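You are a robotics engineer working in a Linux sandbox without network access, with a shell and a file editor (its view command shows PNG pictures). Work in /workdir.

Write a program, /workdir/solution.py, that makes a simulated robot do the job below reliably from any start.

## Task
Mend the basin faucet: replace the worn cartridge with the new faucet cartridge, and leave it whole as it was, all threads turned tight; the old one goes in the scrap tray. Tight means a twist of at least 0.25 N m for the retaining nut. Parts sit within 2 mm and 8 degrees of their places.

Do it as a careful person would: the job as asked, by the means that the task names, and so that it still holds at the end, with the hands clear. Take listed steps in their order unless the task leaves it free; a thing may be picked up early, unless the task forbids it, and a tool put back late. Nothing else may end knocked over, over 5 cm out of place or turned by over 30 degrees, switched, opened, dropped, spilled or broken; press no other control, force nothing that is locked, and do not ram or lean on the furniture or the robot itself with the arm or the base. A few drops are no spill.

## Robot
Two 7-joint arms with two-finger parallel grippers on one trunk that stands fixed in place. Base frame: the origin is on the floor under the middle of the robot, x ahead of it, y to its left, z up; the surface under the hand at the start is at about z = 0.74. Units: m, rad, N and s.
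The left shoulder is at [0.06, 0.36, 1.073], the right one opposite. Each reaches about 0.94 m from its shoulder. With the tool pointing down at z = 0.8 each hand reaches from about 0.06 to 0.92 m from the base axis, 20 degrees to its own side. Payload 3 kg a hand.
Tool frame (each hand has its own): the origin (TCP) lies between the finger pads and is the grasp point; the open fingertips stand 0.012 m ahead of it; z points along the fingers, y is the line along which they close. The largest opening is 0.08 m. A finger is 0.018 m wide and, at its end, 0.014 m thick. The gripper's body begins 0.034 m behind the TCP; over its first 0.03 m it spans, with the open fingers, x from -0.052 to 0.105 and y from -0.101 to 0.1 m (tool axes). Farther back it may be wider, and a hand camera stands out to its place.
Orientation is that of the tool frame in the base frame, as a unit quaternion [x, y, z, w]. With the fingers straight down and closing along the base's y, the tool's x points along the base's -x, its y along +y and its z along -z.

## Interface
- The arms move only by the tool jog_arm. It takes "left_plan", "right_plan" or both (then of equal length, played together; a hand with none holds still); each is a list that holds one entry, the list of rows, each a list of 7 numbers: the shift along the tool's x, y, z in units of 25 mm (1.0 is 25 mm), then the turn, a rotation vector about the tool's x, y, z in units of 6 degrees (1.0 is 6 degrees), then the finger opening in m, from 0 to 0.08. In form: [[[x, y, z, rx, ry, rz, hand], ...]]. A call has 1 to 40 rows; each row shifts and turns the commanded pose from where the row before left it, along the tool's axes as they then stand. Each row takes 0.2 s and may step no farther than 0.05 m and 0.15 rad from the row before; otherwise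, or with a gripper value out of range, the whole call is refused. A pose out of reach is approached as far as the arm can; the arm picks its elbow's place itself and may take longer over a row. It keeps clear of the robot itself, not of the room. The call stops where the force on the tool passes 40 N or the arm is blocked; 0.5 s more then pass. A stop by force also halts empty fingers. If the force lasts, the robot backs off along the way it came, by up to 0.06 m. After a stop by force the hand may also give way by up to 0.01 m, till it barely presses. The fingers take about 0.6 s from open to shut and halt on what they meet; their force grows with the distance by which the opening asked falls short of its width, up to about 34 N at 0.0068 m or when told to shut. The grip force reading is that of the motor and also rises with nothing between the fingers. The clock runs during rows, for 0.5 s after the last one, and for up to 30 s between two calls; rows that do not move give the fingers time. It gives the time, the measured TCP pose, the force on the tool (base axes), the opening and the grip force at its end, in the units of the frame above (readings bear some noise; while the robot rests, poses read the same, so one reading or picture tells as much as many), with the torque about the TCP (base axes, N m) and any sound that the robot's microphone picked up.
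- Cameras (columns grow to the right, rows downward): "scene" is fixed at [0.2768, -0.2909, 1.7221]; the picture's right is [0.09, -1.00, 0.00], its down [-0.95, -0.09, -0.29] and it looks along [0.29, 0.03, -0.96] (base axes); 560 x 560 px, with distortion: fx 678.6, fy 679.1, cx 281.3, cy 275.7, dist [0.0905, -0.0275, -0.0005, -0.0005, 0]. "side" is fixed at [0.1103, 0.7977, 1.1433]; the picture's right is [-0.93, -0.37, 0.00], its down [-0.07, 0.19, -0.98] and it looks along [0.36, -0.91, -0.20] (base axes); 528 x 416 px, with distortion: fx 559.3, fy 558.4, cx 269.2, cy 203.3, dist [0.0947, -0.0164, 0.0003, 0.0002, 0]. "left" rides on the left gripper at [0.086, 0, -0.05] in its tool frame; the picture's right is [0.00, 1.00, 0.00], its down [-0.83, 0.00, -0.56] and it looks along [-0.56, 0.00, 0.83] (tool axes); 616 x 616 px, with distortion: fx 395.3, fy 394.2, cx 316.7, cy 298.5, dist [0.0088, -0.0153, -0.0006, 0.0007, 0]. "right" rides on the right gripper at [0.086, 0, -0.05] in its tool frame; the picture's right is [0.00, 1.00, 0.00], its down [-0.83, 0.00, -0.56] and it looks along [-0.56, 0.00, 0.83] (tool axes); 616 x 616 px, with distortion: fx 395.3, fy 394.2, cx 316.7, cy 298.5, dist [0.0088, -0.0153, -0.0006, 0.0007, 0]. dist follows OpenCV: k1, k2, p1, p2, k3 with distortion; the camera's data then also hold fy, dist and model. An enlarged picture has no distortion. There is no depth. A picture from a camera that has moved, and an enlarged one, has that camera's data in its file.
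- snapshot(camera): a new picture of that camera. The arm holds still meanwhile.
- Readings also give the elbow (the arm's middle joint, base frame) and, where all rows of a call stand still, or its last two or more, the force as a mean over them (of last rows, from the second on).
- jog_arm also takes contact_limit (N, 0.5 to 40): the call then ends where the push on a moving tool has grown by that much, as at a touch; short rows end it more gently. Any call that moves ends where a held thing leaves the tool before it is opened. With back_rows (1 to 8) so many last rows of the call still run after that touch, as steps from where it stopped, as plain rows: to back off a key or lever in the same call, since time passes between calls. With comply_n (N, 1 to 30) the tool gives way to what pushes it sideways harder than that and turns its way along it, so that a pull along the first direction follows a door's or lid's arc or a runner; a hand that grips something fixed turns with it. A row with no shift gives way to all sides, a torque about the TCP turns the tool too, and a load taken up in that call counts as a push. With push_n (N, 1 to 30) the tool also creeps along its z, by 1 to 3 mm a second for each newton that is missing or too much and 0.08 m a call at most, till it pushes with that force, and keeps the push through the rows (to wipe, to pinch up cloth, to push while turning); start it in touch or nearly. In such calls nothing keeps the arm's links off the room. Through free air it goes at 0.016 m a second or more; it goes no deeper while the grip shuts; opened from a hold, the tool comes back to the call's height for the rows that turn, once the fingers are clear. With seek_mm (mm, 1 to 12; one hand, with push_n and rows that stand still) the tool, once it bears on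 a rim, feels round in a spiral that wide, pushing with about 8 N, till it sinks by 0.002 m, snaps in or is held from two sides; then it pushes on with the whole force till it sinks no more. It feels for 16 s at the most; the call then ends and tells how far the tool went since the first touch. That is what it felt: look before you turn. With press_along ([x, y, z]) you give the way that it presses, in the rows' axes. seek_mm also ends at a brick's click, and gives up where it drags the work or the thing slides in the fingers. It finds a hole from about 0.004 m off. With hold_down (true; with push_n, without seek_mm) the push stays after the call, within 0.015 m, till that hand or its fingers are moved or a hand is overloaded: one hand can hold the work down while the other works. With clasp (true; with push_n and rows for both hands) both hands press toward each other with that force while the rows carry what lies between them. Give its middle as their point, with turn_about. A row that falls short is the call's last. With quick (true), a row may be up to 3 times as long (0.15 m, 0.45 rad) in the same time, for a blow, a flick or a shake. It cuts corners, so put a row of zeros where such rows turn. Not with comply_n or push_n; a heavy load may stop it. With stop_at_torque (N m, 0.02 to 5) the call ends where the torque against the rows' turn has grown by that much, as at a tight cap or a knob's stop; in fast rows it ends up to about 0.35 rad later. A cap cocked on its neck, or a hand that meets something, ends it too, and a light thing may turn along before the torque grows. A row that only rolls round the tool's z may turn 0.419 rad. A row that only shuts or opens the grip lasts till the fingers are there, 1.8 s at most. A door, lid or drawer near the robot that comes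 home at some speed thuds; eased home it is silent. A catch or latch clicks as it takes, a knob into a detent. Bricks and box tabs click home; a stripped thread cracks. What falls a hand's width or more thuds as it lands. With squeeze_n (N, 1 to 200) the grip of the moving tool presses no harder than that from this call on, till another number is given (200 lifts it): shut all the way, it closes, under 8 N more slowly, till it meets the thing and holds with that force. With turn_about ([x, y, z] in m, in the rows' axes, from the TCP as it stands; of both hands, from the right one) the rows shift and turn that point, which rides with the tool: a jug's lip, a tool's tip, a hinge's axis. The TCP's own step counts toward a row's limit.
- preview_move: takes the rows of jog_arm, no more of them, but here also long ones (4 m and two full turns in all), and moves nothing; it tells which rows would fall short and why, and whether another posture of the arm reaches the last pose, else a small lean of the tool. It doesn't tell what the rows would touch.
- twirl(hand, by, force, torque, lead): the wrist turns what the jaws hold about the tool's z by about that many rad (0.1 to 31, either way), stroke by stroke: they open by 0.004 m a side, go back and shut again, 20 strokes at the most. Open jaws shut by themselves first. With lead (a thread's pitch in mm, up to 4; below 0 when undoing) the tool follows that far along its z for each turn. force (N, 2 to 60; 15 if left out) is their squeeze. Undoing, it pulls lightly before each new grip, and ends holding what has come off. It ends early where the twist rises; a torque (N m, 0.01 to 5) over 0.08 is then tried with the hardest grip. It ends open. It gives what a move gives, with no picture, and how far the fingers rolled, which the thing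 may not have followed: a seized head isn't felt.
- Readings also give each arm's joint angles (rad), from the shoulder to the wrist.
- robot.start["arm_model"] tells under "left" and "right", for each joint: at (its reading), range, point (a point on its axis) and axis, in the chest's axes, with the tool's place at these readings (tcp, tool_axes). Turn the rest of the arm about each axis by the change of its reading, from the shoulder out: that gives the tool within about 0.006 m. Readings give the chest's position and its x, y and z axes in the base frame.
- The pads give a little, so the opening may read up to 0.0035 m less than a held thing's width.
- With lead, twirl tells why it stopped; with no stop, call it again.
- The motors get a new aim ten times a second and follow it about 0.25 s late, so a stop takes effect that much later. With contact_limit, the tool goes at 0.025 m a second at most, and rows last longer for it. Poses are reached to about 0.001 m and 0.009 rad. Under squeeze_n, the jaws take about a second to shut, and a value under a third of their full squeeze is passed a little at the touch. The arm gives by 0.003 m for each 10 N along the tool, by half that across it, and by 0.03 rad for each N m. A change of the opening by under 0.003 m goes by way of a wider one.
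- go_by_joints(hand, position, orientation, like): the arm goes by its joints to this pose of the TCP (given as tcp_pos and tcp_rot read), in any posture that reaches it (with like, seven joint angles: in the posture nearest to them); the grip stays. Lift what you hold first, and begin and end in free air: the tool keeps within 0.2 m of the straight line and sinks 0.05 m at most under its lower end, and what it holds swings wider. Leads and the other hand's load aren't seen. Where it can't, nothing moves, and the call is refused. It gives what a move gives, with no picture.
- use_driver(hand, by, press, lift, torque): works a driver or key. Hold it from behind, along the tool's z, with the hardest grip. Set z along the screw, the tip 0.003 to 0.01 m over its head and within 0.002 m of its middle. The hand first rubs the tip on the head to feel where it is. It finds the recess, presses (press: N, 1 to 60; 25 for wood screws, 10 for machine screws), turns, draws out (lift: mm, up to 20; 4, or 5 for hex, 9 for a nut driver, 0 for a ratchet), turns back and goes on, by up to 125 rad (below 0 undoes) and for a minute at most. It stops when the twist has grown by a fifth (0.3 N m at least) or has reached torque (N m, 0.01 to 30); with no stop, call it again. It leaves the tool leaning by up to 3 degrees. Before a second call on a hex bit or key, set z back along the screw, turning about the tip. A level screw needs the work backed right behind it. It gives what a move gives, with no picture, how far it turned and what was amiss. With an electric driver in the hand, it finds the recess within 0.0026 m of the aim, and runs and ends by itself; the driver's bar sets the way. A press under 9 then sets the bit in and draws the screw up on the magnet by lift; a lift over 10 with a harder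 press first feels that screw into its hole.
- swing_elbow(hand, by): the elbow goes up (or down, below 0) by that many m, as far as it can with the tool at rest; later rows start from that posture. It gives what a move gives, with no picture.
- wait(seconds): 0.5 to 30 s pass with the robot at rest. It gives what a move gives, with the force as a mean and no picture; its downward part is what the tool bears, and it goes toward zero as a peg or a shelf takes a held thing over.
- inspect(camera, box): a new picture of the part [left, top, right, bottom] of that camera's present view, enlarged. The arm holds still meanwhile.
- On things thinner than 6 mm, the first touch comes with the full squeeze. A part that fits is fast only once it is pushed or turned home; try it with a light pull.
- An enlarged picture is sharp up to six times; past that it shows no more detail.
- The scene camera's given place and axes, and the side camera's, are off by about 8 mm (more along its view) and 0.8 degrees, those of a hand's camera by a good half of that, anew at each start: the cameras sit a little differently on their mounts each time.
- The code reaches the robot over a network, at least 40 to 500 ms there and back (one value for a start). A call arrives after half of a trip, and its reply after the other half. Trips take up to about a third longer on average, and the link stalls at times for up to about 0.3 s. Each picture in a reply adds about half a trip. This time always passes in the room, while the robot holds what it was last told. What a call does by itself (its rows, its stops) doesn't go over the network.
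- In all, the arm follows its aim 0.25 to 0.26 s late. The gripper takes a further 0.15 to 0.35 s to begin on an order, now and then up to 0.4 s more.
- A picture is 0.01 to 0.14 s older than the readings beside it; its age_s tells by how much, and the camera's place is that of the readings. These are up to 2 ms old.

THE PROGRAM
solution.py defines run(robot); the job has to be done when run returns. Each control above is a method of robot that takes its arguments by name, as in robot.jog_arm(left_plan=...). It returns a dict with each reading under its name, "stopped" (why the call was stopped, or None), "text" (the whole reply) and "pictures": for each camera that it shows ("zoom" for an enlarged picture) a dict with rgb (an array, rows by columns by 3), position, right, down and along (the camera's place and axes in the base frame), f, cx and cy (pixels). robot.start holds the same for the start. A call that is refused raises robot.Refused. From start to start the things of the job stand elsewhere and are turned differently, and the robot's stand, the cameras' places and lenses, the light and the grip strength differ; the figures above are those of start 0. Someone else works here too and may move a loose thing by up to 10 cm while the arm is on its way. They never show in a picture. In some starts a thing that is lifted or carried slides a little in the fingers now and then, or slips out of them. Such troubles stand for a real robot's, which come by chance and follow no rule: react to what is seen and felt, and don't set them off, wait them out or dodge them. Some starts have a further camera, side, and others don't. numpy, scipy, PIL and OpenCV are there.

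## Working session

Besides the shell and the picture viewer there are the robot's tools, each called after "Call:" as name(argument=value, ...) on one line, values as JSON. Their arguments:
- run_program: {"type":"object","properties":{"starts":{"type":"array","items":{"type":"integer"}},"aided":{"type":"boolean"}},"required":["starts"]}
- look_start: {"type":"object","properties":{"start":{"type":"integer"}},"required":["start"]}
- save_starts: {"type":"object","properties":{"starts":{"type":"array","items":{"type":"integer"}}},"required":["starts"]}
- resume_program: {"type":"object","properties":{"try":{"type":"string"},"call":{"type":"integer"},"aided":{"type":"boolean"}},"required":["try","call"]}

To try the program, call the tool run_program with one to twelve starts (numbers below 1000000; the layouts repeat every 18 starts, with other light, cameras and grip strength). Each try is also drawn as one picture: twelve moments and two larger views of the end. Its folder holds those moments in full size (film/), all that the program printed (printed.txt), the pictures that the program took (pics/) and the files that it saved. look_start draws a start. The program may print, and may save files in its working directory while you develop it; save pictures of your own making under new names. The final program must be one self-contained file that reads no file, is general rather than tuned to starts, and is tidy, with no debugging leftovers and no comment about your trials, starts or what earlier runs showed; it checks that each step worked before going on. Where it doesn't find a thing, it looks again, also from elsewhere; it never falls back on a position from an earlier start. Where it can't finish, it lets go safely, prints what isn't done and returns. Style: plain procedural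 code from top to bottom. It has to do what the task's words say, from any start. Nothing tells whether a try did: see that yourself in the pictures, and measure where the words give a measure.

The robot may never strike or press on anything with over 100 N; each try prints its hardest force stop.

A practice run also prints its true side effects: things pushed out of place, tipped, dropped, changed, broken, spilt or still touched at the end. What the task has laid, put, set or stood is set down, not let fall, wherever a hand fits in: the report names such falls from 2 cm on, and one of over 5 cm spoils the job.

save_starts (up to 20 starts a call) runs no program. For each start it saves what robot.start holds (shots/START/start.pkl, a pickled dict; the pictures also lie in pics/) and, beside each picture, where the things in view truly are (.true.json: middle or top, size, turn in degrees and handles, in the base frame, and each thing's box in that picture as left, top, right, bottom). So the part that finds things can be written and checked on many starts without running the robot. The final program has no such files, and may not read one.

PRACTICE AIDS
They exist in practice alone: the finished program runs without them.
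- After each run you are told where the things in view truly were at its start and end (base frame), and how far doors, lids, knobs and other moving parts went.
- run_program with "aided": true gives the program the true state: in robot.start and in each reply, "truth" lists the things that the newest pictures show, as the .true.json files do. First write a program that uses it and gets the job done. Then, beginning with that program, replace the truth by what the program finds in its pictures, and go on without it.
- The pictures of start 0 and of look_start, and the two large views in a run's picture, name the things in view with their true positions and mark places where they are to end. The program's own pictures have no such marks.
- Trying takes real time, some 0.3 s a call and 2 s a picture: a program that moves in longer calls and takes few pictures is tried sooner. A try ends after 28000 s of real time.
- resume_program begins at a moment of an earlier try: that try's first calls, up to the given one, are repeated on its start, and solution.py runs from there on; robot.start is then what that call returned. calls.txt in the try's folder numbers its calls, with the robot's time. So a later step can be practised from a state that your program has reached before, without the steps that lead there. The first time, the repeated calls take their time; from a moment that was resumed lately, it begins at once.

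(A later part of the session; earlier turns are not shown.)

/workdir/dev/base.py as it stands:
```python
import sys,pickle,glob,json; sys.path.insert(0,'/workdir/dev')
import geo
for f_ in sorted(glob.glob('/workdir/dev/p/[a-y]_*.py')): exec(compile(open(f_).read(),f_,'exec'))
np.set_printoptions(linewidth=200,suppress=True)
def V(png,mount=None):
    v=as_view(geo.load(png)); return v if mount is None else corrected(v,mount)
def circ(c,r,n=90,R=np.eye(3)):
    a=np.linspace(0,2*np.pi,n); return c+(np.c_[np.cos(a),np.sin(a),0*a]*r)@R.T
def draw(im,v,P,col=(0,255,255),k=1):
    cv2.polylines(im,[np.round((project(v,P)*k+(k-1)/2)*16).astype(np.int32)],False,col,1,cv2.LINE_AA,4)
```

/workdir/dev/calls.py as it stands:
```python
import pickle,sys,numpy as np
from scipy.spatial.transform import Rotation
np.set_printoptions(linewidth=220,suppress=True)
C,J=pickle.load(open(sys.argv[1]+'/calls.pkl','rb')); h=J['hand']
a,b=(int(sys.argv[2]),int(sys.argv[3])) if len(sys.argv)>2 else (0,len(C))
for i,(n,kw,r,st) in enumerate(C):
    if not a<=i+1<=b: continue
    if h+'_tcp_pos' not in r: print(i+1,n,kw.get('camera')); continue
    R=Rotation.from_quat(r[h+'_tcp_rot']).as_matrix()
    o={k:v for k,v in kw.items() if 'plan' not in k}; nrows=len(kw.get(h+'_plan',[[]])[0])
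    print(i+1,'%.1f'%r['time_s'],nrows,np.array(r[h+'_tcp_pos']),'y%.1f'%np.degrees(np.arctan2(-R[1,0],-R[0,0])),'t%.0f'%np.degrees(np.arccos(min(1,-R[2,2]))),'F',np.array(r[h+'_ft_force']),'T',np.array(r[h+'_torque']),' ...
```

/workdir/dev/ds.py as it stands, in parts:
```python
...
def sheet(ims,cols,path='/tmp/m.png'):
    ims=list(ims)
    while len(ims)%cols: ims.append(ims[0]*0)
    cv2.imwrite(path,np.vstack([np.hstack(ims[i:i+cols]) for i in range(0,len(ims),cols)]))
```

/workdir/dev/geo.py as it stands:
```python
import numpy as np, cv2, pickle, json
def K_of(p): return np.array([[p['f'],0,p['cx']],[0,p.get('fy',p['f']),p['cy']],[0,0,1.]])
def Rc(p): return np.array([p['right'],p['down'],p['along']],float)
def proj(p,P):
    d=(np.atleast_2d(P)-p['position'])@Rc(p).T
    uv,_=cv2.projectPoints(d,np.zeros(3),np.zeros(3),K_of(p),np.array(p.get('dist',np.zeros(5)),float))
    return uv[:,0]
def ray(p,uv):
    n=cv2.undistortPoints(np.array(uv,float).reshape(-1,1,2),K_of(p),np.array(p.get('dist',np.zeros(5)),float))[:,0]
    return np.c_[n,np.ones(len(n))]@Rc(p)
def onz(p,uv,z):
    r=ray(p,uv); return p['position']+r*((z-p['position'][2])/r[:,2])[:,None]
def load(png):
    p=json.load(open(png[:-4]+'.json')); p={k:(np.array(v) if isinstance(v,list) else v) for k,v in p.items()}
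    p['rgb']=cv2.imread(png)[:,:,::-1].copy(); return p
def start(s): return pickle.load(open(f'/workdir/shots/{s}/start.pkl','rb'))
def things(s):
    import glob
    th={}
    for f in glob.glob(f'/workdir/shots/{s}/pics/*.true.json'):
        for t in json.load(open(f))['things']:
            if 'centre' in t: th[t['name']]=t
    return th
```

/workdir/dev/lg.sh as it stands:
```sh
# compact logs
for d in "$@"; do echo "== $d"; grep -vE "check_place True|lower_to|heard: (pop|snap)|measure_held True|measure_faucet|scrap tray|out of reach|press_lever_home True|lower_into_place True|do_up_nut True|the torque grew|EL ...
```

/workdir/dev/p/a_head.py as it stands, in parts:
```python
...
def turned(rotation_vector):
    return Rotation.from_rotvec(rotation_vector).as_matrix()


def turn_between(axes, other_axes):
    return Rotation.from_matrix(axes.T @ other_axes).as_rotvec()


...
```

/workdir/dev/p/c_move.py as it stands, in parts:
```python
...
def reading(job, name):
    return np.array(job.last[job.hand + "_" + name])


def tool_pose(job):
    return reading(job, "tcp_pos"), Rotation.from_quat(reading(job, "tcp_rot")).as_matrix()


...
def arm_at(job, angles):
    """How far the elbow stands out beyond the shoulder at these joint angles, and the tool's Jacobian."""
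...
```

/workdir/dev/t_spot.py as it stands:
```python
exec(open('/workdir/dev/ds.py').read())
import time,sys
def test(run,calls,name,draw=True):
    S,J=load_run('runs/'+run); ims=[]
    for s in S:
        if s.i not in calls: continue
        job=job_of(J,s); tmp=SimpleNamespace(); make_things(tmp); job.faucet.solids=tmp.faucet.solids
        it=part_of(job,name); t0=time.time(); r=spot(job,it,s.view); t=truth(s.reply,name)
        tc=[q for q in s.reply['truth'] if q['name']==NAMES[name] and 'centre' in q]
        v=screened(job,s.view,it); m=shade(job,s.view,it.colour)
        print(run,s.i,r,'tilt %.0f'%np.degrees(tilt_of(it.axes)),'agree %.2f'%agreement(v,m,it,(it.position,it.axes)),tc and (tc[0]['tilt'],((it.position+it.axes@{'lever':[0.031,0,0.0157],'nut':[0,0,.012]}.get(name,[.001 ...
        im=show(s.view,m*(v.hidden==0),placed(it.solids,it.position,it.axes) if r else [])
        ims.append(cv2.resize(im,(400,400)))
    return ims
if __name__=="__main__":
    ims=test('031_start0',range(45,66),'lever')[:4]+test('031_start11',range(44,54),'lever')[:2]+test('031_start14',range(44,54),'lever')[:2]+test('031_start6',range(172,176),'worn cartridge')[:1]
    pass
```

```bash
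cd /workdir; sh dev/lg.sh runs/035_* | grep -v "!! \(bring\|lower_into\|find\)" | cut -c1-120
```

```text
== runs/035_start0
#31 find new at [93.4 -41.7 0. ] y-62 t0 ERR [0. 0.3 -0. ] y-0.1 truetilt 0
#37 set_down [0.072 0.088 0.012] yaw 65 pitch 0
#40 TEXT ['heard: thud']
#40 DROP ('lever', 6) from [32. 39. 136.]
#41 LANDED [108. 43. -4.] yaw -6 tilt 175
#42 !! glide Slipped()
#46 measure_lever FAILED
#46 find_on_faucet False lever at [0. 0. 124.] y0 t0 ERR [108.2 43.2 127.7] y5.8 truetilt 175
#54 find lever at [170.8 37.1 25.7] y173 t176 ERR [-62.7 6.5 29.4] y179.2 truetilt 175
#56 grip yaw 83 pitch 23 way 0 cost 2.39
#64 set_down [0.071 0.145 0.026] yaw -5 pitch -46
#66 measure_held False lever at [72.6 144.3 65.6] y85 t111 inhand [0.6 0.6 1.4]
#75 find lever at [103.6 143.6 25.7] y85 t176 ERR [5.7 63.5 29.4] y-180.0 truetilt 175
#77 grip yaw -5 pitch 23 way 0 cost 2.38
#85 set_down [0.071 0.145 0.025] yaw -5 pitch -46
#86 measure_held False lever at [71.5 143.1 66. ] y85 t111 inhand [1.1 0.6 0.6]
#95 find lever at [104.2 145.1 25.7] y86 t176 ERR [5.1 63. 29.4] y-179.6 truetilt 175
#97 grip yaw -5 pitch 23 way 0 cost 2.38
#105 set_down [0.071 0.145 0.026] yaw -5 pitch -46
#106 measure_held False lever at [72. 144. 65.1] y85 t111 inhand [0.3 0.5 1.3]
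#115 find lever at [105.2 144. 25.7] y84 t176 ERR [7.1 61.9 29.4] y-179.6 truetilt 175
#120 grip yaw -7 pitch -52 way 0 cost 2.38
#128 set_down [0.101 0.153 0.022] yaw 5 pitch 34
#130 !! glide Slipped()
#138 find lever at [107.4 149.6 25.7] y84 t176 ERR [8. 62.4 29.4] y-179.4 truetilt 175
#141 grip yaw -6 pitch -52 way 0 cost 2.38
#151 set_down [0.101 0.153 0.023] yaw 5 pitch 34
#152 measure_held False lever at [96.4 153.2 147.6] y98 t94 inhand [-3.5 0.6 4. ]
#160 find lever at [95.1 161.4 21. ] y-180 t90 ERR [15.1 30.6 19.7] y-8.9 truetilt 91
#161 grip yaw 0 pitch -46 way 0 cost 1.43
#169 set_down [0.176 0.068 0.015] yaw -25 pitch 34
#170 measure_held False lever at [168.5 71.8 25.7] y73 t10 inhand [-3.1 0. 9.9]
#181 find lever at [175.3 75.8 -0. ] y89 t0 ERR [-0. -0.3 -0.3] y-0.4 truetilt 0
#181 bring DONE lever
#218 FORCE stopped in row 3 (right hand): the force on the tool passed its limit at 40 N (t
#218 !! lift GiveUp('the nut would not lift: stopped in row 3 (right hand): the force on the tool passed its limit at 40
#219 FORCE stopped in row 4 (right hand): the force on the tool passed its limit at 40 N (t
#219 !! lift GiveUp('the nut would not lift: stopped in row 4 (right hand): the force on the tool passed its limit at 40
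#222 END
== runs/035_start11
#31 find new at [143.2 -132.6 0. ] y-90 t0 ERR [-0.4 0.1 -0. ] y-0.1 truetilt 0
#37 set_down [0.073 0.087 0.012] yaw 65 pitch 0
#40 TEXT ['heard: thud']
#40 DROP ('lever', 6) from [30. 36. 146.]
#41 LANDED [88. 97. -4.] yaw 61 tilt 175
#42 !! glide Slipped()
#46 measure_lever FAILED
#46 find_on_faucet False lever at [0. 0. 124.] y0 t0 ERR [87.4 97.9 127.7] y-61.5 truetilt 175
#54 find lever at [118.1 152. 25.7] y-119 t176 ERR [-29.3 -55.2 29.4] y179.8 truetilt 175
#57 grip yaw -28 pitch 17 way 0 cost 2.48
#66 set_down [0.054 -0.193 0.027] yaw 5 pitch -40
#68 glide BUMP : the held thing left the tool; the commanded pose is now the measured one
#79 find lever at [175.8 -132.8 25.7] y-140 t176 ERR [-38.1 -9.1 25.4] y-38.4 truetilt 0
#84 grip yaw -49 pitch 17 way 1 cost 3.24
#92 take_loose FAILED
#97 find lever at [173.3 -134.7 25.7] y-152 t176 ERR [-38.6 -6.4 25.4] y-48.2 truetilt 0
#100 grip yaw -1 pitch 11 way 0 cost 3.68
#105 take_loose FAILED
#110 find lever at [173.4 -134.7 25.7] y-152 t176 ERR [-38.7 -6.4 25.4] y-48.0 truetilt 0
#112 grip yaw -1 pitch 34 way 0 cost 3.76
#113 glide BUMP : the arm was blocked (forearm on something outside); the commanded pose is now 
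#116 glide BUMP the arm was blocked (forearm on something outside); the commanded pose is now t
#119 glide BUMP the arm was blocked; the commanded pose is now the measured one
#122 glide BUMP the arm was blocked (forearm on something outside); the commanded pose is now t
#123 !! take_loose GiveUp('the arm kept bumping into something: stopped in row 3 (right hand): the arm was blocked (fore
#126 glide BUMP the arm was blocked (forearm on something outside); the commanded pose is now t
#126 END
== runs/035_start14
#31 find new at [104.4 -139.4 0. ] y-21 t0 ERR [0.1 0.6 -0.1] y-0.5 truetilt 0
#37 set_down [0.072 0.088 0.012] yaw 65 pitch 0
#40 TEXT ['heard: thud']
#40 DROP ('lever', 6) from [37. 46. 146.]
#41 LANDED [159. 59. -4.] yaw -137 tilt 175
#42 !! glide Slipped()
#46 measure_lever FAILED
#46 find_on_faucet False lever at [0. 0. 124.] y0 t0 ERR [158.6 58.8 127.6] y137.0 truetilt 175
#54 find lever at [112.4 15.3 25.7] y44 t176 ERR [46.2 43.5 29.3] y-179.4 truetilt 175
#57 grip yaw -106 pitch -34 way 1 cost 4.37
#67 set_down [0.175 -0.082 0.021] yaw -85 pitch -34
#69 measure_held False lever at [175.8 -88.4 43.3] y65 t176 inhand [7.5 0.3 -0.2]
#76 find lever at [175.1 -87.6 25.7] y66 t176 ERR [26.9 57.4 29.3] y-179.2 truetilt 175
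#78 grip yaw -24 pitch 34 way 0 cost 2.21
#87 set_down [0.062 0.153 0.023] yaw -5 pitch -46
#89 measure_held False lever at [64.6 151.4 40.8] y87 t100 inhand [1.8 0.5 0.7]
#102 find lever at [63.6 161.6 21. ] y-2 t90 ERR [-14.1 29.9 19.6] y8.7 truetilt 91
#106 grip yaw -2 pitch 34 way 0 cost 1.24
#114 set_down [0.11 0.145 0.015] yaw -5 pitch -52
#115 measure_held False lever at [119.5 144.3 25.3] y78 t4 inhand [1.1 0. 10.7]
#126 find lever at [111.2 149.7 -0.2] y70 t0 ERR [0.1 -0.2 -0.6] y-0.3 truetilt 0
#126 bring DONE lever
#166 set_down [0.08 0.088 0.018] yaw 65 pitch 0
#168 TEXT ['heard: thud']
#168 DROP ('nut', 5) from [44. 48. 107.]
#169 LANDED [132. 49. 0.] yaw -33 tilt 180
#170 !! glide Slipped()
#178 find nut at [131.8 48.2 24. ] y-169 t180 ERR [0.2 0.5 23.9] y-136.5 truetilt 180
#179 grip yaw 41 pitch 34 way 0 cost 2.16
#188 set_down [0.165 -0.234 0.024] yaw -85 pitch -57
#191 measure_held False nut at [165.9 -228.7 45.9] y-84 t88 ERR [0.1 -23.6 15.8] y-5.6 truetilt 88 inhand [-0.8 -2.6 -6.
#199 find nut at [163.3 -239.4 27. ] y96 t90 ERR [1.7 -11.9 12.9] y179.6 truetilt 90
#201 grip yaw -84 pitch 23 way 0 cost 1.27
#209 TEXT ["right hand would fall short: row 1 (row 1: the arm would meet the robot's body; short by 0.106 m and 2.478 r
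#210 set_down [0.176 -0.056 0.02 ] yaw 75 pitch -57
#215 set_down FAILED
#216 set_down [0.193 -0.129 0.02 ] yaw 105 pitch -57
#225 find nut at [190. -127.6 0. ] y-137 t0 ERR [0. 0.3 -0.1] y44.7 truetilt 0
#225 bring DONE nut
#235 set_down [-0.035 -0.19 0.067] yaw -5 pitch 0
#237 DROP ('worn', 4) from [-11. -62. 91.]
#238 LANDED [-10. -61. 20.] yaw -1 tilt 0
#239 !! glide Slipped()
#245 find worn at [-9.4 -61. 18. ] y-1 t0 ERR [-0.1 -0.4 -2.1] y-0.3 truetilt 0
#246 grip yaw -1 pitch 0 way 0 cost 0.00
#253 !! lift Slipped()
#259 find worn at [-8.1 -60.3 18. ] y-1 t0 ERR [0.6 -0. -2.1] y0.2 truetilt 0
#261 grip yaw 89 pitch 0 way 0 cost 0.01
#269 set_down [-0.035 -0.191 0.069] yaw 85 pitch 0
#279 find worn at [-35.8 -189.4 4. ] y-5 t0 ERR [0.3 0.1 -0.1] y0.3 truetilt 0
#279 bring DONE worn
#283 find new at [104.5 -138.4 0. ] y-22 t0 ERR [0. 0.6 -0.1] y-0.5 truetilt 0
#284 grip yaw -22 pitch 0 way 0 cost 0.00
#293 DROP ('new', 3) from [42. -58. 37.]
#294 LANDED [109. -1. -15.] yaw 177 tilt 90
#295 !! glide Slipped()
#306 find new at [75.9 23.2 17.5] y177 t90 ERR [31.5 -0.5 34.4] y-179.8 truetilt 90
#306 !! grip GiveUp("the fingers can't get at the new")
#306 !! take_loose GiveUp("the fingers can't get at the new")
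#309 END
```

```bash
cd /workdir; python3 dev/calls.py runs/035_start0 206 220 | cut -c1-220; echo; python3 dev/calls.py runs/035_start11 64 72 | cut -c1-220;  python3 dev/calls.py runs/035_start11 108 117 j| sed 's/F \[.*w 0/w 0/' | cut -c1-200
```

```text
206 565.4 7 [ 0.6398 -0.3202  0.8468] y50.1 t0 F [ 0.3  1.  -1. ] T [-0.15 -0.09 -0.01] w 0.0536 E [ 0.25 -0.19  1.28]  
207 568.9 7 [ 0.6397 -0.3204  0.8469] y-49.8 t0 F [0.9 0.1 0.5] T [0.04 0.01 0.  ] w 0.0666 E [ 0.24 -0.14  1.23]  
208 569.9 1 [ 0.6397 -0.3205  0.8488] y-49.8 t0 F [0.3 0.  0.1] T [0.01 0.01 0.  ] w 0.0666 E [ 0.25 -0.14  1.24]  
209 572.6 7 [ 0.6402 -0.3199  0.8492] y50.3 t0 F [-4.5  2.3  3.1] T [-0.02 -0.1  -0.02] w 0.0539 E [ 0.25 -0.19  1.28]  
210 575.7 7 [ 0.641  -0.3209  0.8479] y-50.7 t0 F [ 0.1 -0.4 -0.2] T [ 0.    0.03 -0.01] w 0.0658 E [ 0.24 -0.14  1.24]  
211 576.7 1 [ 0.6408 -0.3207  0.848 ] y-50.3 t0 F [ 0.2 -0.2 -0.4] T [ 0.02 -0.01 -0.03] w 0.0658 E [ 0.24 -0.15  1.23]  
212 579.4 7 [ 0.6401 -0.3199  0.8484] y50.1 t0 F [-1.5  3.   2.6] T [ 0.03  0.05 -0.03] w 0.052 E [ 0.25 -0.19  1.28]  
213 582.6 7 [ 0.6397 -0.3201  0.8474] y-50.2 t0 F [-0.3 -0.5 -0.2] T [-0.02 -0.02  0.02] w 0.0661 E [ 0.24 -0.14  1.24]  
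214 583.7 1 [ 0.6397 -0.3198  0.8485] y-50.1 t0 F [ 0.3 -0.5  0.3] T [-0.03 -0.01  0.  ] w 0.0661 E [ 0.24 -0.14  1.24]  
215 587.8 14 [ 0.6399 -0.3202  0.8487] y49.7 t0 F [ 2.7 -2.6  0.7] T [ 0.34  0.2  -0.01] w 0.0538 E [ 0.25 -0.19  1.28] {'stop_at_torque': 0.3} 
216 590.2 8 [ 0.6399 -0.3202  0.8488] y49.8 t0 F [  5.2  -3.4 -12.3] T [-0.03 -0.13 -0.01] w 0.0538 E [ 0.25 -0.19  1.28] {'contact_limit': 15} 
217 591.6 1 [ 0.6399 -0.3202  0.8488] y49.8 t0 F [ 0.  -0.2 -0.3] T [0.   0.09 0.05] w 0.0538 E [ 0.25 -0.19  1.28]  
218 593.0 12 [ 0.6394 -0.321   0.851 ] y49.8 t0 F [ 4.2  0.1 -2.3] T [-0.03 -0.09 -0.01] w 0.0531 E [ 0.25 -0.19  1.28]  stopped in row 3 (right hand): the force on the tool passed its limit 
219 594.5 12 [ 0.639  -0.3213  0.8527] y49.9 t1 F [ 0.4 -1.1  0. ] T [-0.08  0.01 -0.01] w 0.053 E [ 0.25 -0.19  1.28]  stopped in row 4 (right hand): the force on the tool passed its limit 
220 595.8 29 [ 0.639  -0.3213  0.8527] y49.9 t1 F [-0.4 -0.4  1.2] T [-0.02 -0.04  0.04] w 0.053 E [ 0.25 -0.19  1.28] {'contact_limit': 5} stopped in row 2 (right hand): the force on the tool changed by as muc

64 snapshot right
65 137.2 3 [ 0.5226 -0.4724  0.7821] y-28.4 t17 F [-0.9  0.1 -1.9] T [ 0.02  0.05 -0.02] w 0.0411 E [ 0.27 -0.38  1.33]  
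66 preview_move None
67 166.1 40 [ 0.5587 -0.2678  0.8602] y-9.2 t17 F [ 0.2 -0.2 -0.1] T [-0.02 -0.03  0.01] w 0.0411 E [ 0.25 -0.35  1.34] {'contact_limit': 8} 
68 174.1 26 [ 0.5752 -0.1728  0.7866] y0.1 t32 F [-0.6  0.1  0.3] T [ 0.03  0.02 -0.06] w 0.0365 E [ 0.33 -0.32  1.25] {'contact_limit': 8} stopped in row 20 (right hand): the held thing left the tool; the comm
69 176.0 4 [ 0.5751 -0.1727  0.7964] y0.1 t32 F [-0.3 -0.5 -0.2] T [0.01 0.01 0.04] w 0.0337 E [ 0.33 -0.32  1.25] {'contact_limit': 12} 
70 177.2 1 [ 0.5751 -0.1727  0.7964] y0.1 t32 F [-0.6 -1.5 -0.2] T [-0.02 -0.01 -0.04] w 0.0636 E [ 0.33 -0.32  1.25]  
71 178.8 5 [ 0.5755 -0.1725  0.8161] y0.1 t32 F [ 0.1 -0.6 -0.3] T [-0.02 -0.02  0.  ] w 0.0636 E [ 0.32 -0.32  1.26]  
72 181.8 11 [ 0.6307 -0.1779  0.9235] y-4.6 t20 F [-0.1  0.8  0.3] T [-0.05 -0.02  0.  ] w 0.0798 E [ 0.28 -0.33  1.31]  
108 snapshot right
109 snapshot right
110 inspect right
111 preview_move None
112 preview_move None
113 336.9 16 [ 0.4667 -0.1864  0.8679] y-0.1 t35 w 0.064 E [ 0.19 -0.44  1.36] [ 2.07 -0.4  -1.77  2.65 -2.01  0.55  2.08]  stopped in row 14 (right hand): the arm was blocked (forearm on someth
114 338.0 4 [ 0.4653 -0.1826  0.8706] y1.1 t35 w 0.064 E [ 0.2  -0.44  1.36] [ 2.06 -0.4  -1.74  2.65 -2.    0.56  2.06] {'contact_limit': 12} stopped in row 3 (right hand): the arm was blocked (forea
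115 339.9 0 [ 0.4658 -0.1829  0.8705] y1.9 t36 w 0.064 E [ 0.19 -0.43  1.36] [ 2.08 -0.36 -1.76  2.65 -2.    0.55  2.07] {'hand': 'right', 'position': [0.4653, -0.1826, 0.8706], 'like': [2.53459508513
116 340.9 6 [ 0.4653 -0.1827  0.8708] y1.0 t35 w 0.064 E [ 0.2  -0.44  1.36] [ 2.06 -0.4  -1.74  2.65 -1.99  0.56  2.05]  stopped in row 3 (right hand): the arm was blocked (forearm on somethi
117 342.7 4 [ 0.4648 -0.1812  0.8724] y2.0 t35 w 0.064 E [ 0.19 -0.42  1.36] [ 2.09 -0.34 -1.75  2.65 -1.98  0.53  2.07] {'contact_limit': 12} stopped in row 3 (right hand): the arm was blocked (forea
```

```bash
cd /workdir; cat > /tmp/s.py <<'E'
exec(open('/workdir/dev/t_spot.py').read().split('if __name__')[0])
ims=test('035_start11',[74,76,78,79,96],'lever')+test('035_start14',[304,305,306],'new cartridge')
sheet(ims[:6],3)
E
python3 /tmp/s.py
```

```text
035_start11 78 True tilt 176 agree 0.69 (0, array([-19.6, -19.1,  -3.8])) 12.4s
035_start11 79 True tilt 176 agree 0.69 (0, array([-19.7, -18.6,  -3.8])) 8.0s
035_start11 96 True tilt 176 agree 0.67 (0, array([-18.3, -20. ,  -3.8])) 8.7s
035_start14 304 True tilt 90 agree 0.96 (90, array([-0.2,  0.7,  2.9])) 2.1s
035_start14 305 True tilt 90 agree 0.96 (90, array([-0.2,  0.8,  2.9])) 2.3s
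035_start14 306 True tilt 90 agree 0.99 (90, array([0. , 1.1, 2.9])) 3.4s
```

View /tmp/m.png

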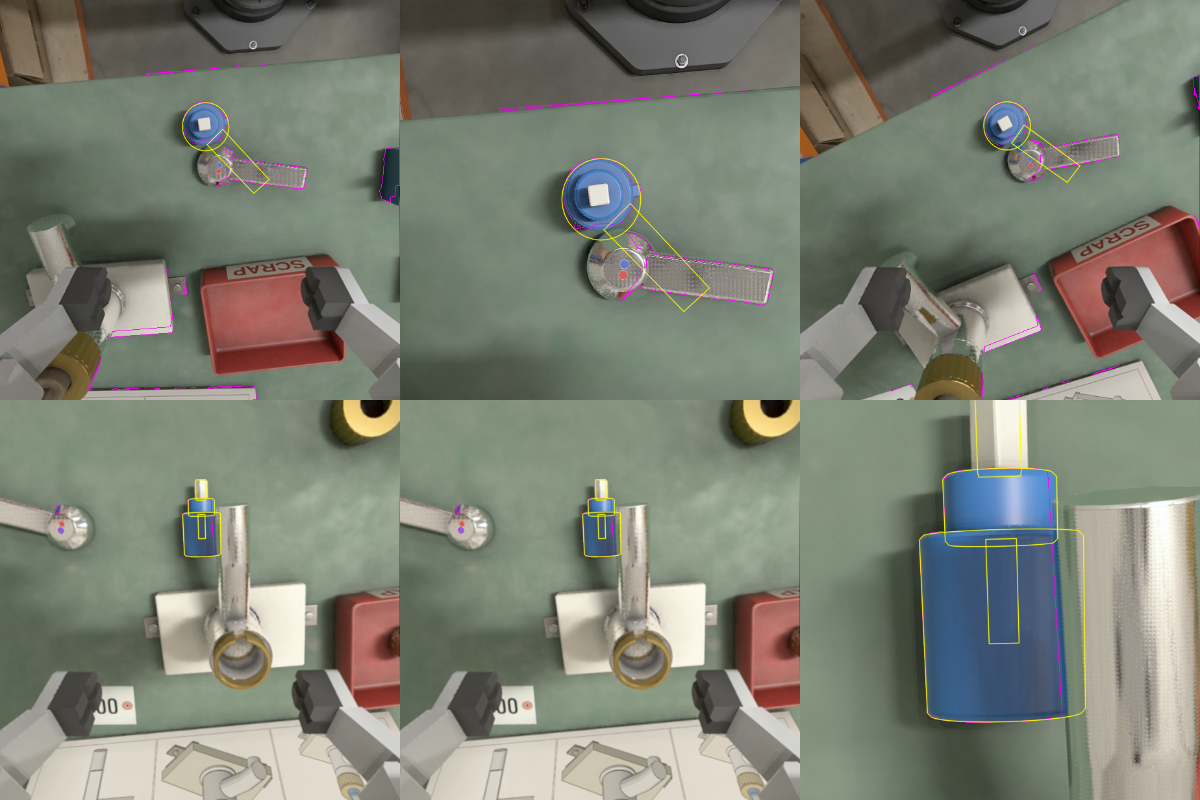

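```bash
cd /workdir; cat > /tmp/e.py <<'E'
exec(open('/workdir/dev/base.py').read())
import glob,sys
def rowsposes(p,R,rows):
    out=[]
    for row in rows:
        p=p+R@np.array(row[:3])*0.025; R=R@turned(np.array(row[3:6])*np.radians(6)); out.append((p,R))
    return out
data=[]
for run in sorted(glob.glob('/workdir/runs/026_*')+glob.glob('/workdir/runs/031_*')+glob.glob('/workdir/runs/035_*')):
    C,J=pickle.load(open(run+'/calls.pkl','rb')); h=J['hand']
    st=pickle.load(open('/workdir/shots/%d/start.pkl'%(int(run.split('start')[1])%18),'rb'))
    job=SimpleNamespace(robot=SimpleNamespace(start=st),hand=h); prev=None
    for i,(n,kw,r,_) in enumerate(C):
        if h+'_tcp_pos' not in r: continue
        if n=='jog_arm' and prev is not None and h+'_plan' in kw and len(kw[h+'_plan'][0])>5:
            rows=kw[h+'_plan'][0]
            if r['stopped']: rows=rows[:int(r['stopped'].split('row ')[1].split()[0])]
            job.last=prev; p,R=tool_pose(job); a=reading(job,'joint angles'); job.last=r
            data.append((job,run[-12:],i+1,p,R,a,rowsposes(p,R,rows),reading(job,'joint angles')))
        prev=r
for margin in (None,0.0):
    errs=[]
    for job,run,i,p,R,a,poses,b in data:
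        lo,hi=np.array(job.robot.start['arm_model'][job.hand]['range']).T; a0=a; m6=a[5]
        for e,E in poses:
            ch=np.r_[e-p,R@turn_between(R,E)]
            for _ in range(2):
                Jm=arm_at(job,a)[1]; d=np.linalg.pinv(Jm,0.01)@ch/2
                if margin is not None:
                    free=(a+d<hi-margin)&(a+d>lo+margin)
                    if not free.all(): d=np.linalg.pinv(Jm*free,0.01)@ch/2
                a=a+d; m6=min(m6,a[5])
            p,R=e,E
        errs.append((arm_at(job,b)[0]-arm_at(job,a)[0],run,i,arm_at(job,b)[0],a0.round(2),b.round(2),a.round(2),m6))
    errs.sort(key=lambda e:-abs(e[0]))
    print(margin,len(errs),np.percentile([abs(e[0]) for e in errs],[50,90,99]))
    for e in errs[:7]: print('%.3f'%e[0],e[1],e[2],'%.3f'%e[3],e[4],e[5],e[6],'%.2f'%e[7])
E
python3 /tmp/e.py | sed 's/  */ /g'
```

```text
None 1223 [0.0005917 0.00329319 0.03214712]
-0.206 s/031_start6 133 -0.282 [ 0.5 0.25 -0.04 2.11 0.2 1.11 0.38] [ 2.12 1. -1.04 2.49 1.9 0.22 -0.42] [ 0.46 0.25 0.11 2.53 -2.03 0.31 2.56] 0.23
-0.200 s/031_start6 346 -0.223 [ 1.25 0.24 -0.96 2.83 0.84 0.26 -0.72] [ 1.89 0.64 -1.24 2.8 2.29 0.2 -1.17] [ 2.06 -0.06 -1.57 3.09 0.94 -0.5 -0.15] -0.50
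-0.177 s/035_start0 170 -0.320 [-0.01 0.8 -0.2 1.68 -0.01 1.46 -0.21] [ 1.67 1.27 -1.03 2.62 2.44 0.58 -0.91] [ 0.81 0.68 -0.7 2.88 -0.05 -0.79 0.8 ] -0.79
0.176 /035_start11 113 0.081 [ 1.18 0.36 -0.92 2.12 0.43 1.18 0.09] [ 2.07 -0.4 -1.77 2.65 -2.01 0.55 2.08] [ 0.73 0.3 -0.29 2.45 -2.77 0.13 3.2 ] 0.04
-0.176 /035_start14 226 -0.201 [-1.3 0.14 1.75 2.47 -0.07 1.04 0.26] [-2.09 -0.83 2.25 1.51 0.6 1.48 -0.22] [-1.19 0.02 1.58 2.17 0.02 1.28 0.11] 1.04
-0.115 /035_start14 202 -0.268 [-1.81 -0.08 2.32 2.39 0.42 0.96 0.64] [-0.95 -0.96 1.9 2.39 0.82 0.94 1.76] [-1.73 -0.31 2.58 2.46 -0.24 0.68 2.53] 0.68
-0.103 s/035_start0 98 -0.080 [ 0.62 0.58 -0.92 1.89 0.4 1.28 -0.39] [ 0.61 0.51 -0.65 2.39 1.86 0.24 -1.66] [ 1.02 -0.05 -1.15 2.84 0.34 -0.06 -0.4 ] -0.06
0.0 1223 [0.0005917 0.00329319 0.03441455]
-0.230 s/031_start6 133 -0.282 [ 0.5 0.25 -0.04 2.11 0.2 1.11 0.38] [ 2.12 1. -1.04 2.49 1.9 0.22 -0.42] [ 0.46 0.07 0.08 2.58 -1.56 0.26 2.06] 0.23
-0.228 s/031_start6 346 -0.223 [ 1.25 0.24 -0.96 2.83 0.84 0.26 -0.72] [ 1.89 0.64 -1.24 2.8 2.29 0.2 -1.17] [ 2.09 -0.17 -1.58 3.04 1.15 -0.56 -0.38] -0.57
-0.191 s/035_start0 170 -0.320 [-0.01 0.8 -0.2 1.68 -0.01 1.46 -0.21] [ 1.67 1.27 -1.03 2.62 2.44 0.58 -0.91] [ 0.96 0.5 -0.82 2.88 0.01 -0.58 0.71] -0.58
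-0.176 /035_start14 226 -0.201 [-1.3 0.14 1.75 2.47 -0.07 1.04 0.26] [-2.09 -0.83 2.25 1.51 0.6 1.48 -0.22] [-1.19 0.02 1.58 2.17 0.02 1.28 0.11] 1.04
-0.109 s/031_start6 318 -0.154 [ 0.47 0.24 -0.32 2.7 2.86 0.3 -2.87] [ 1.72 0.48 -1.59 2.44 0.44 1.12 -0.53] [ 3.59 -0.29 -3.51 2.37 3.14 -0.58 -3.39] -0.58
0.107 /035_start11 113 0.081 [ 1.18 0.36 -0.92 2.12 0.43 1.18 0.09] [ 2.07 -0.4 -1.77 2.65 -2.01 0.55 2.08] [ 0.99 0. -0.68 2.64 -1.82 0.08 2.07] 0.08
-0.103 s/035_start0 98 -0.080 [ 0.62 0.58 -0.92 1.89 0.4 1.28 -0.39] [ 0.61 0.51 -0.65 2.39 1.86 0.24 -1.66] [ 1.02 -0.05 -1.15 2.84 0.34 -0.06 -0.4 ] -0.06
```

```bash
cd /workdir; python3 - <<'E'
s=open('/tmp/e.py').read().split('for margin in')[0]
exec(s)
def sim(job,a,p,R,poses):
    lo,hi=np.array(job.robot.start['arm_model'][job.hand]['range']).T; out=-1; over=-9; m6=9
    for e,E in poses:
        ch=np.r_[e-p,R@turn_between(R,E)]
        a=a+np.linalg.pinv(arm_at(job,a)[1],0.01)@ch
        out=max(out,arm_at(job,a)[0]); over=max(over,(a-hi).max(),(lo-a).max()); m6=min(m6,a[5]); p,R=e,E
    return out,over,m6
n=0
for job,run,i,p,R,a,poses,b in data:
    out,over,m6=sim(job,a,p,R,poses)
    if over>0 or m6<0.1:
        n+=1
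        res=[]
        for side in (-1,1):
            q=a
            for k in range(12):
                idle=np.linalg.svd(arm_at(job,q)[1])[2][-1]; q=q+0.12*side*np.sign(idle[0])*idle
                lo,hi=np.array(job.robot.start['arm_model'][job.hand]['range']).T
                r=sim(job,q,p,R,poses)
                if r[1]<-0.02 and r[0]<0.035: res.append((k+1,side,round(r[0],3),round(r[2],2))); break
        print(run,i,'out %.3f over %.2f j6 %.2f | real %.3f'%(out,over,m6,arm_at(job,b)[0]),[tuple(float(x) for x in r) for r in res])
print(n,len(data))
E
```

```text
s/026_start2 227 out 0.019 over -0.27 j6 -0.30 | real 0.055 [(1.0, -1.0, 0.011, -0.3), (1.0, 1.0, 0.03, -0.31)]
s/026_start2 230 out 0.065 over -0.20 j6 -0.38 | real 0.059 [(8.0, 1.0, 0.033, -0.32)]
s/026_start2 233 out 0.031 over -0.35 j6 -0.23 | real 0.020 [(1.0, -1.0, 0.032, -0.23), (1.0, 1.0, 0.03, -0.23)]
s/026_start7 124 out -0.033 over 0.01 j6 1.33 | real -0.100 []
s/026_start9 42 out 0.020 over -0.39 j6 0.10 | real 0.019 [(1.0, -1.0, 0.027, 0.1), (1.0, 1.0, 0.014, 0.1)]
s/026_start9 93 out 0.018 over -0.11 j6 0.03 | real 0.018 [(1.0, -1.0, 0.024, 0.03), (1.0, 1.0, 0.013, 0.03)]
s/026_start9 95 out 0.020 over -0.14 j6 -0.05 | real 0.019 [(1.0, -1.0, 0.023, -0.05), (1.0, 1.0, 0.017, -0.05)]
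s/026_start9 97 out 0.019 over -0.12 j6 -0.02 | real 0.017 [(1.0, -1.0, 0.023, -0.02), (1.0, 1.0, 0.016, -0.02)]
s/026_start9 148 out 0.011 over -0.07 j6 0.07 | real 0.008 [(1.0, -1.0, 0.016, 0.06), (1.0, 1.0, 0.009, 0.06)]
s/026_start9 152 out 0.014 over -0.12 j6 -0.03 | real 0.014 [(1.0, -1.0, 0.018, -0.04), (1.0, 1.0, 0.011, -0.03)]
s/026_start9 156 out 0.010 over -0.11 j6 0.03 | real -0.006 [(1.0, -1.0, 0.015, 0.02), (1.0, 1.0, 0.006, 0.03)]
s/031_start6 133 out -0.029 over 0.61 j6 0.15 | real -0.282 [(9.0, -1.0, -0.018, -0.44), (12.0, 1.0, -0.039, -0.43)]
s/031_start6 311 out -0.016 over -0.16 j6 -0.16 | real -0.092 [(1.0, -1.0, -0.02, -0.14), (5.0, 1.0, -0.101, 0.06)]
s/031_start6 318 out 0.028 over 1.01 j6 -1.21 | real -0.154 []
s/031_start6 329 out -0.075 over 0.25 j6 -0.04 | real -0.115 [(2.0, -1.0, -0.015, -0.16), (3.0, 1.0, -0.1, 0.05)]
s/031_start6 346 out -0.032 over 0.07 j6 -0.47 | real -0.223 [(7.0, -1.0, 0.034, -0.1), (6.0, 1.0, -0.128, 0.03)]
s/031_start6 364 out -0.002 over -0.12 j6 0.09 | real -0.006 [(1.0, -1.0, -0.001, 0.07), (1.0, 1.0, -0.002, 0.11)]
s/031_start6 374 out 0.071 over -0.01 j6 0.09 | real 0.065 []
s/035_start0 78 out 0.024 over -0.18 j6 -0.06 | real -0.066 [(1.0, -1.0, 0.024, -0.05), (1.0, 1.0, 0.026, -0.07)]
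s/035_start0 98 out 0.025 over -0.18 j6 -0.06 | real -0.080 [(1.0, -1.0, 0.023, -0.06), (1.0, 1.0, 0.021, -0.05)]
s/035_start0 130 out 0.006 over -0.30 j6 -0.11 | real -0.015 [(3.0, -1.0, 0.025, -0.19), (1.0, 1.0, 0.016, -0.12)]
s/035_start0 152 out 0.021 over -0.24 j6 -0.14 | real 0.009 [(1.0, -1.0, 0.017, -0.13), (1.0, 1.0, 0.022, -0.14)]
s/035_start0 157 out 0.019 over -0.34 j6 0.03 | real 0.015 [(1.0, -1.0, 0.019, 0.03), (1.0, 1.0, 0.018, 0.04)]
s/035_start0 170 out 0.019 over 0.25 j6 -0.83 | real -0.320 [(10.0, 1.0, -0.111, -0.02)]
/035_start11 59 out 0.029 over -0.36 j6 -0.13 | real 0.024 [(1.0, -1.0, 0.034, -0.13), (1.0, 1.0, 0.026, -0.14)]
/035_start11 62 out 0.023 over -0.38 j6 -0.19 | real 0.017 [(1.0, -1.0, 0.025, -0.2), (1.0, 1.0, 0.02, -0.2)]
/035_start11 67 out 0.028 over -0.43 j6 -0.15 | real -0.009 [(1.0, -1.0, 0.023, -0.15), (1.0, 1.0, 0.033, -0.15)]
/035_start11 85 out -0.025 over 0.30 j6 0.39 | real -0.107 [(6.0, -1.0, 0.015, 0.29)]
/035_start11 88 out -0.110 over 0.03 j6 0.25 | real -0.150 [(2.0, 1.0, -0.121, 0.22)]
/035_start11 101 out 0.031 over -0.19 j6 0.04 | real -0.123 [(1.0, -1.0, 0.025, -0.1), (1.0, 1.0, -0.028, 0.13)]
/035_start11 104 out -0.124 over -0.40 j6 -0.08 | real -0.127 [(1.0, -1.0, -0.12, -0.08), (1.0, 1.0, -0.129, -0.07)]
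/035_start11 107 out 0.026 over -0.30 j6 0.02 | real -0.122 [(1.0, -1.0, 0.02, 0.02), (2.0, 1.0, 0.008, 0.03)]
/035_start11 113 out 0.015 over 1.30 j6 -0.09 | real 0.081 [(11.0, -1.0, -0.018, -0.09), (4.0, 1.0, -0.093, -0.55)]
/035_start11 116 out 0.085 over 0.02 j6 0.52 | real 0.081 []
/035_start14 79 out -0.011 over 0.13 j6 -0.54 | real -0.267 []
/035_start14 107 out 0.062 over -0.25 j6 -0.16 | real -0.142 [(1.0, -1.0, 0.008, -0.03), (1.0, 1.0, -0.076, 0.22)]
/035_start14 202 out -0.029 over 0.53 j6 0.64 | real -0.268 [(6.0, 1.0, -0.068, 0.77)]
37 1223
```

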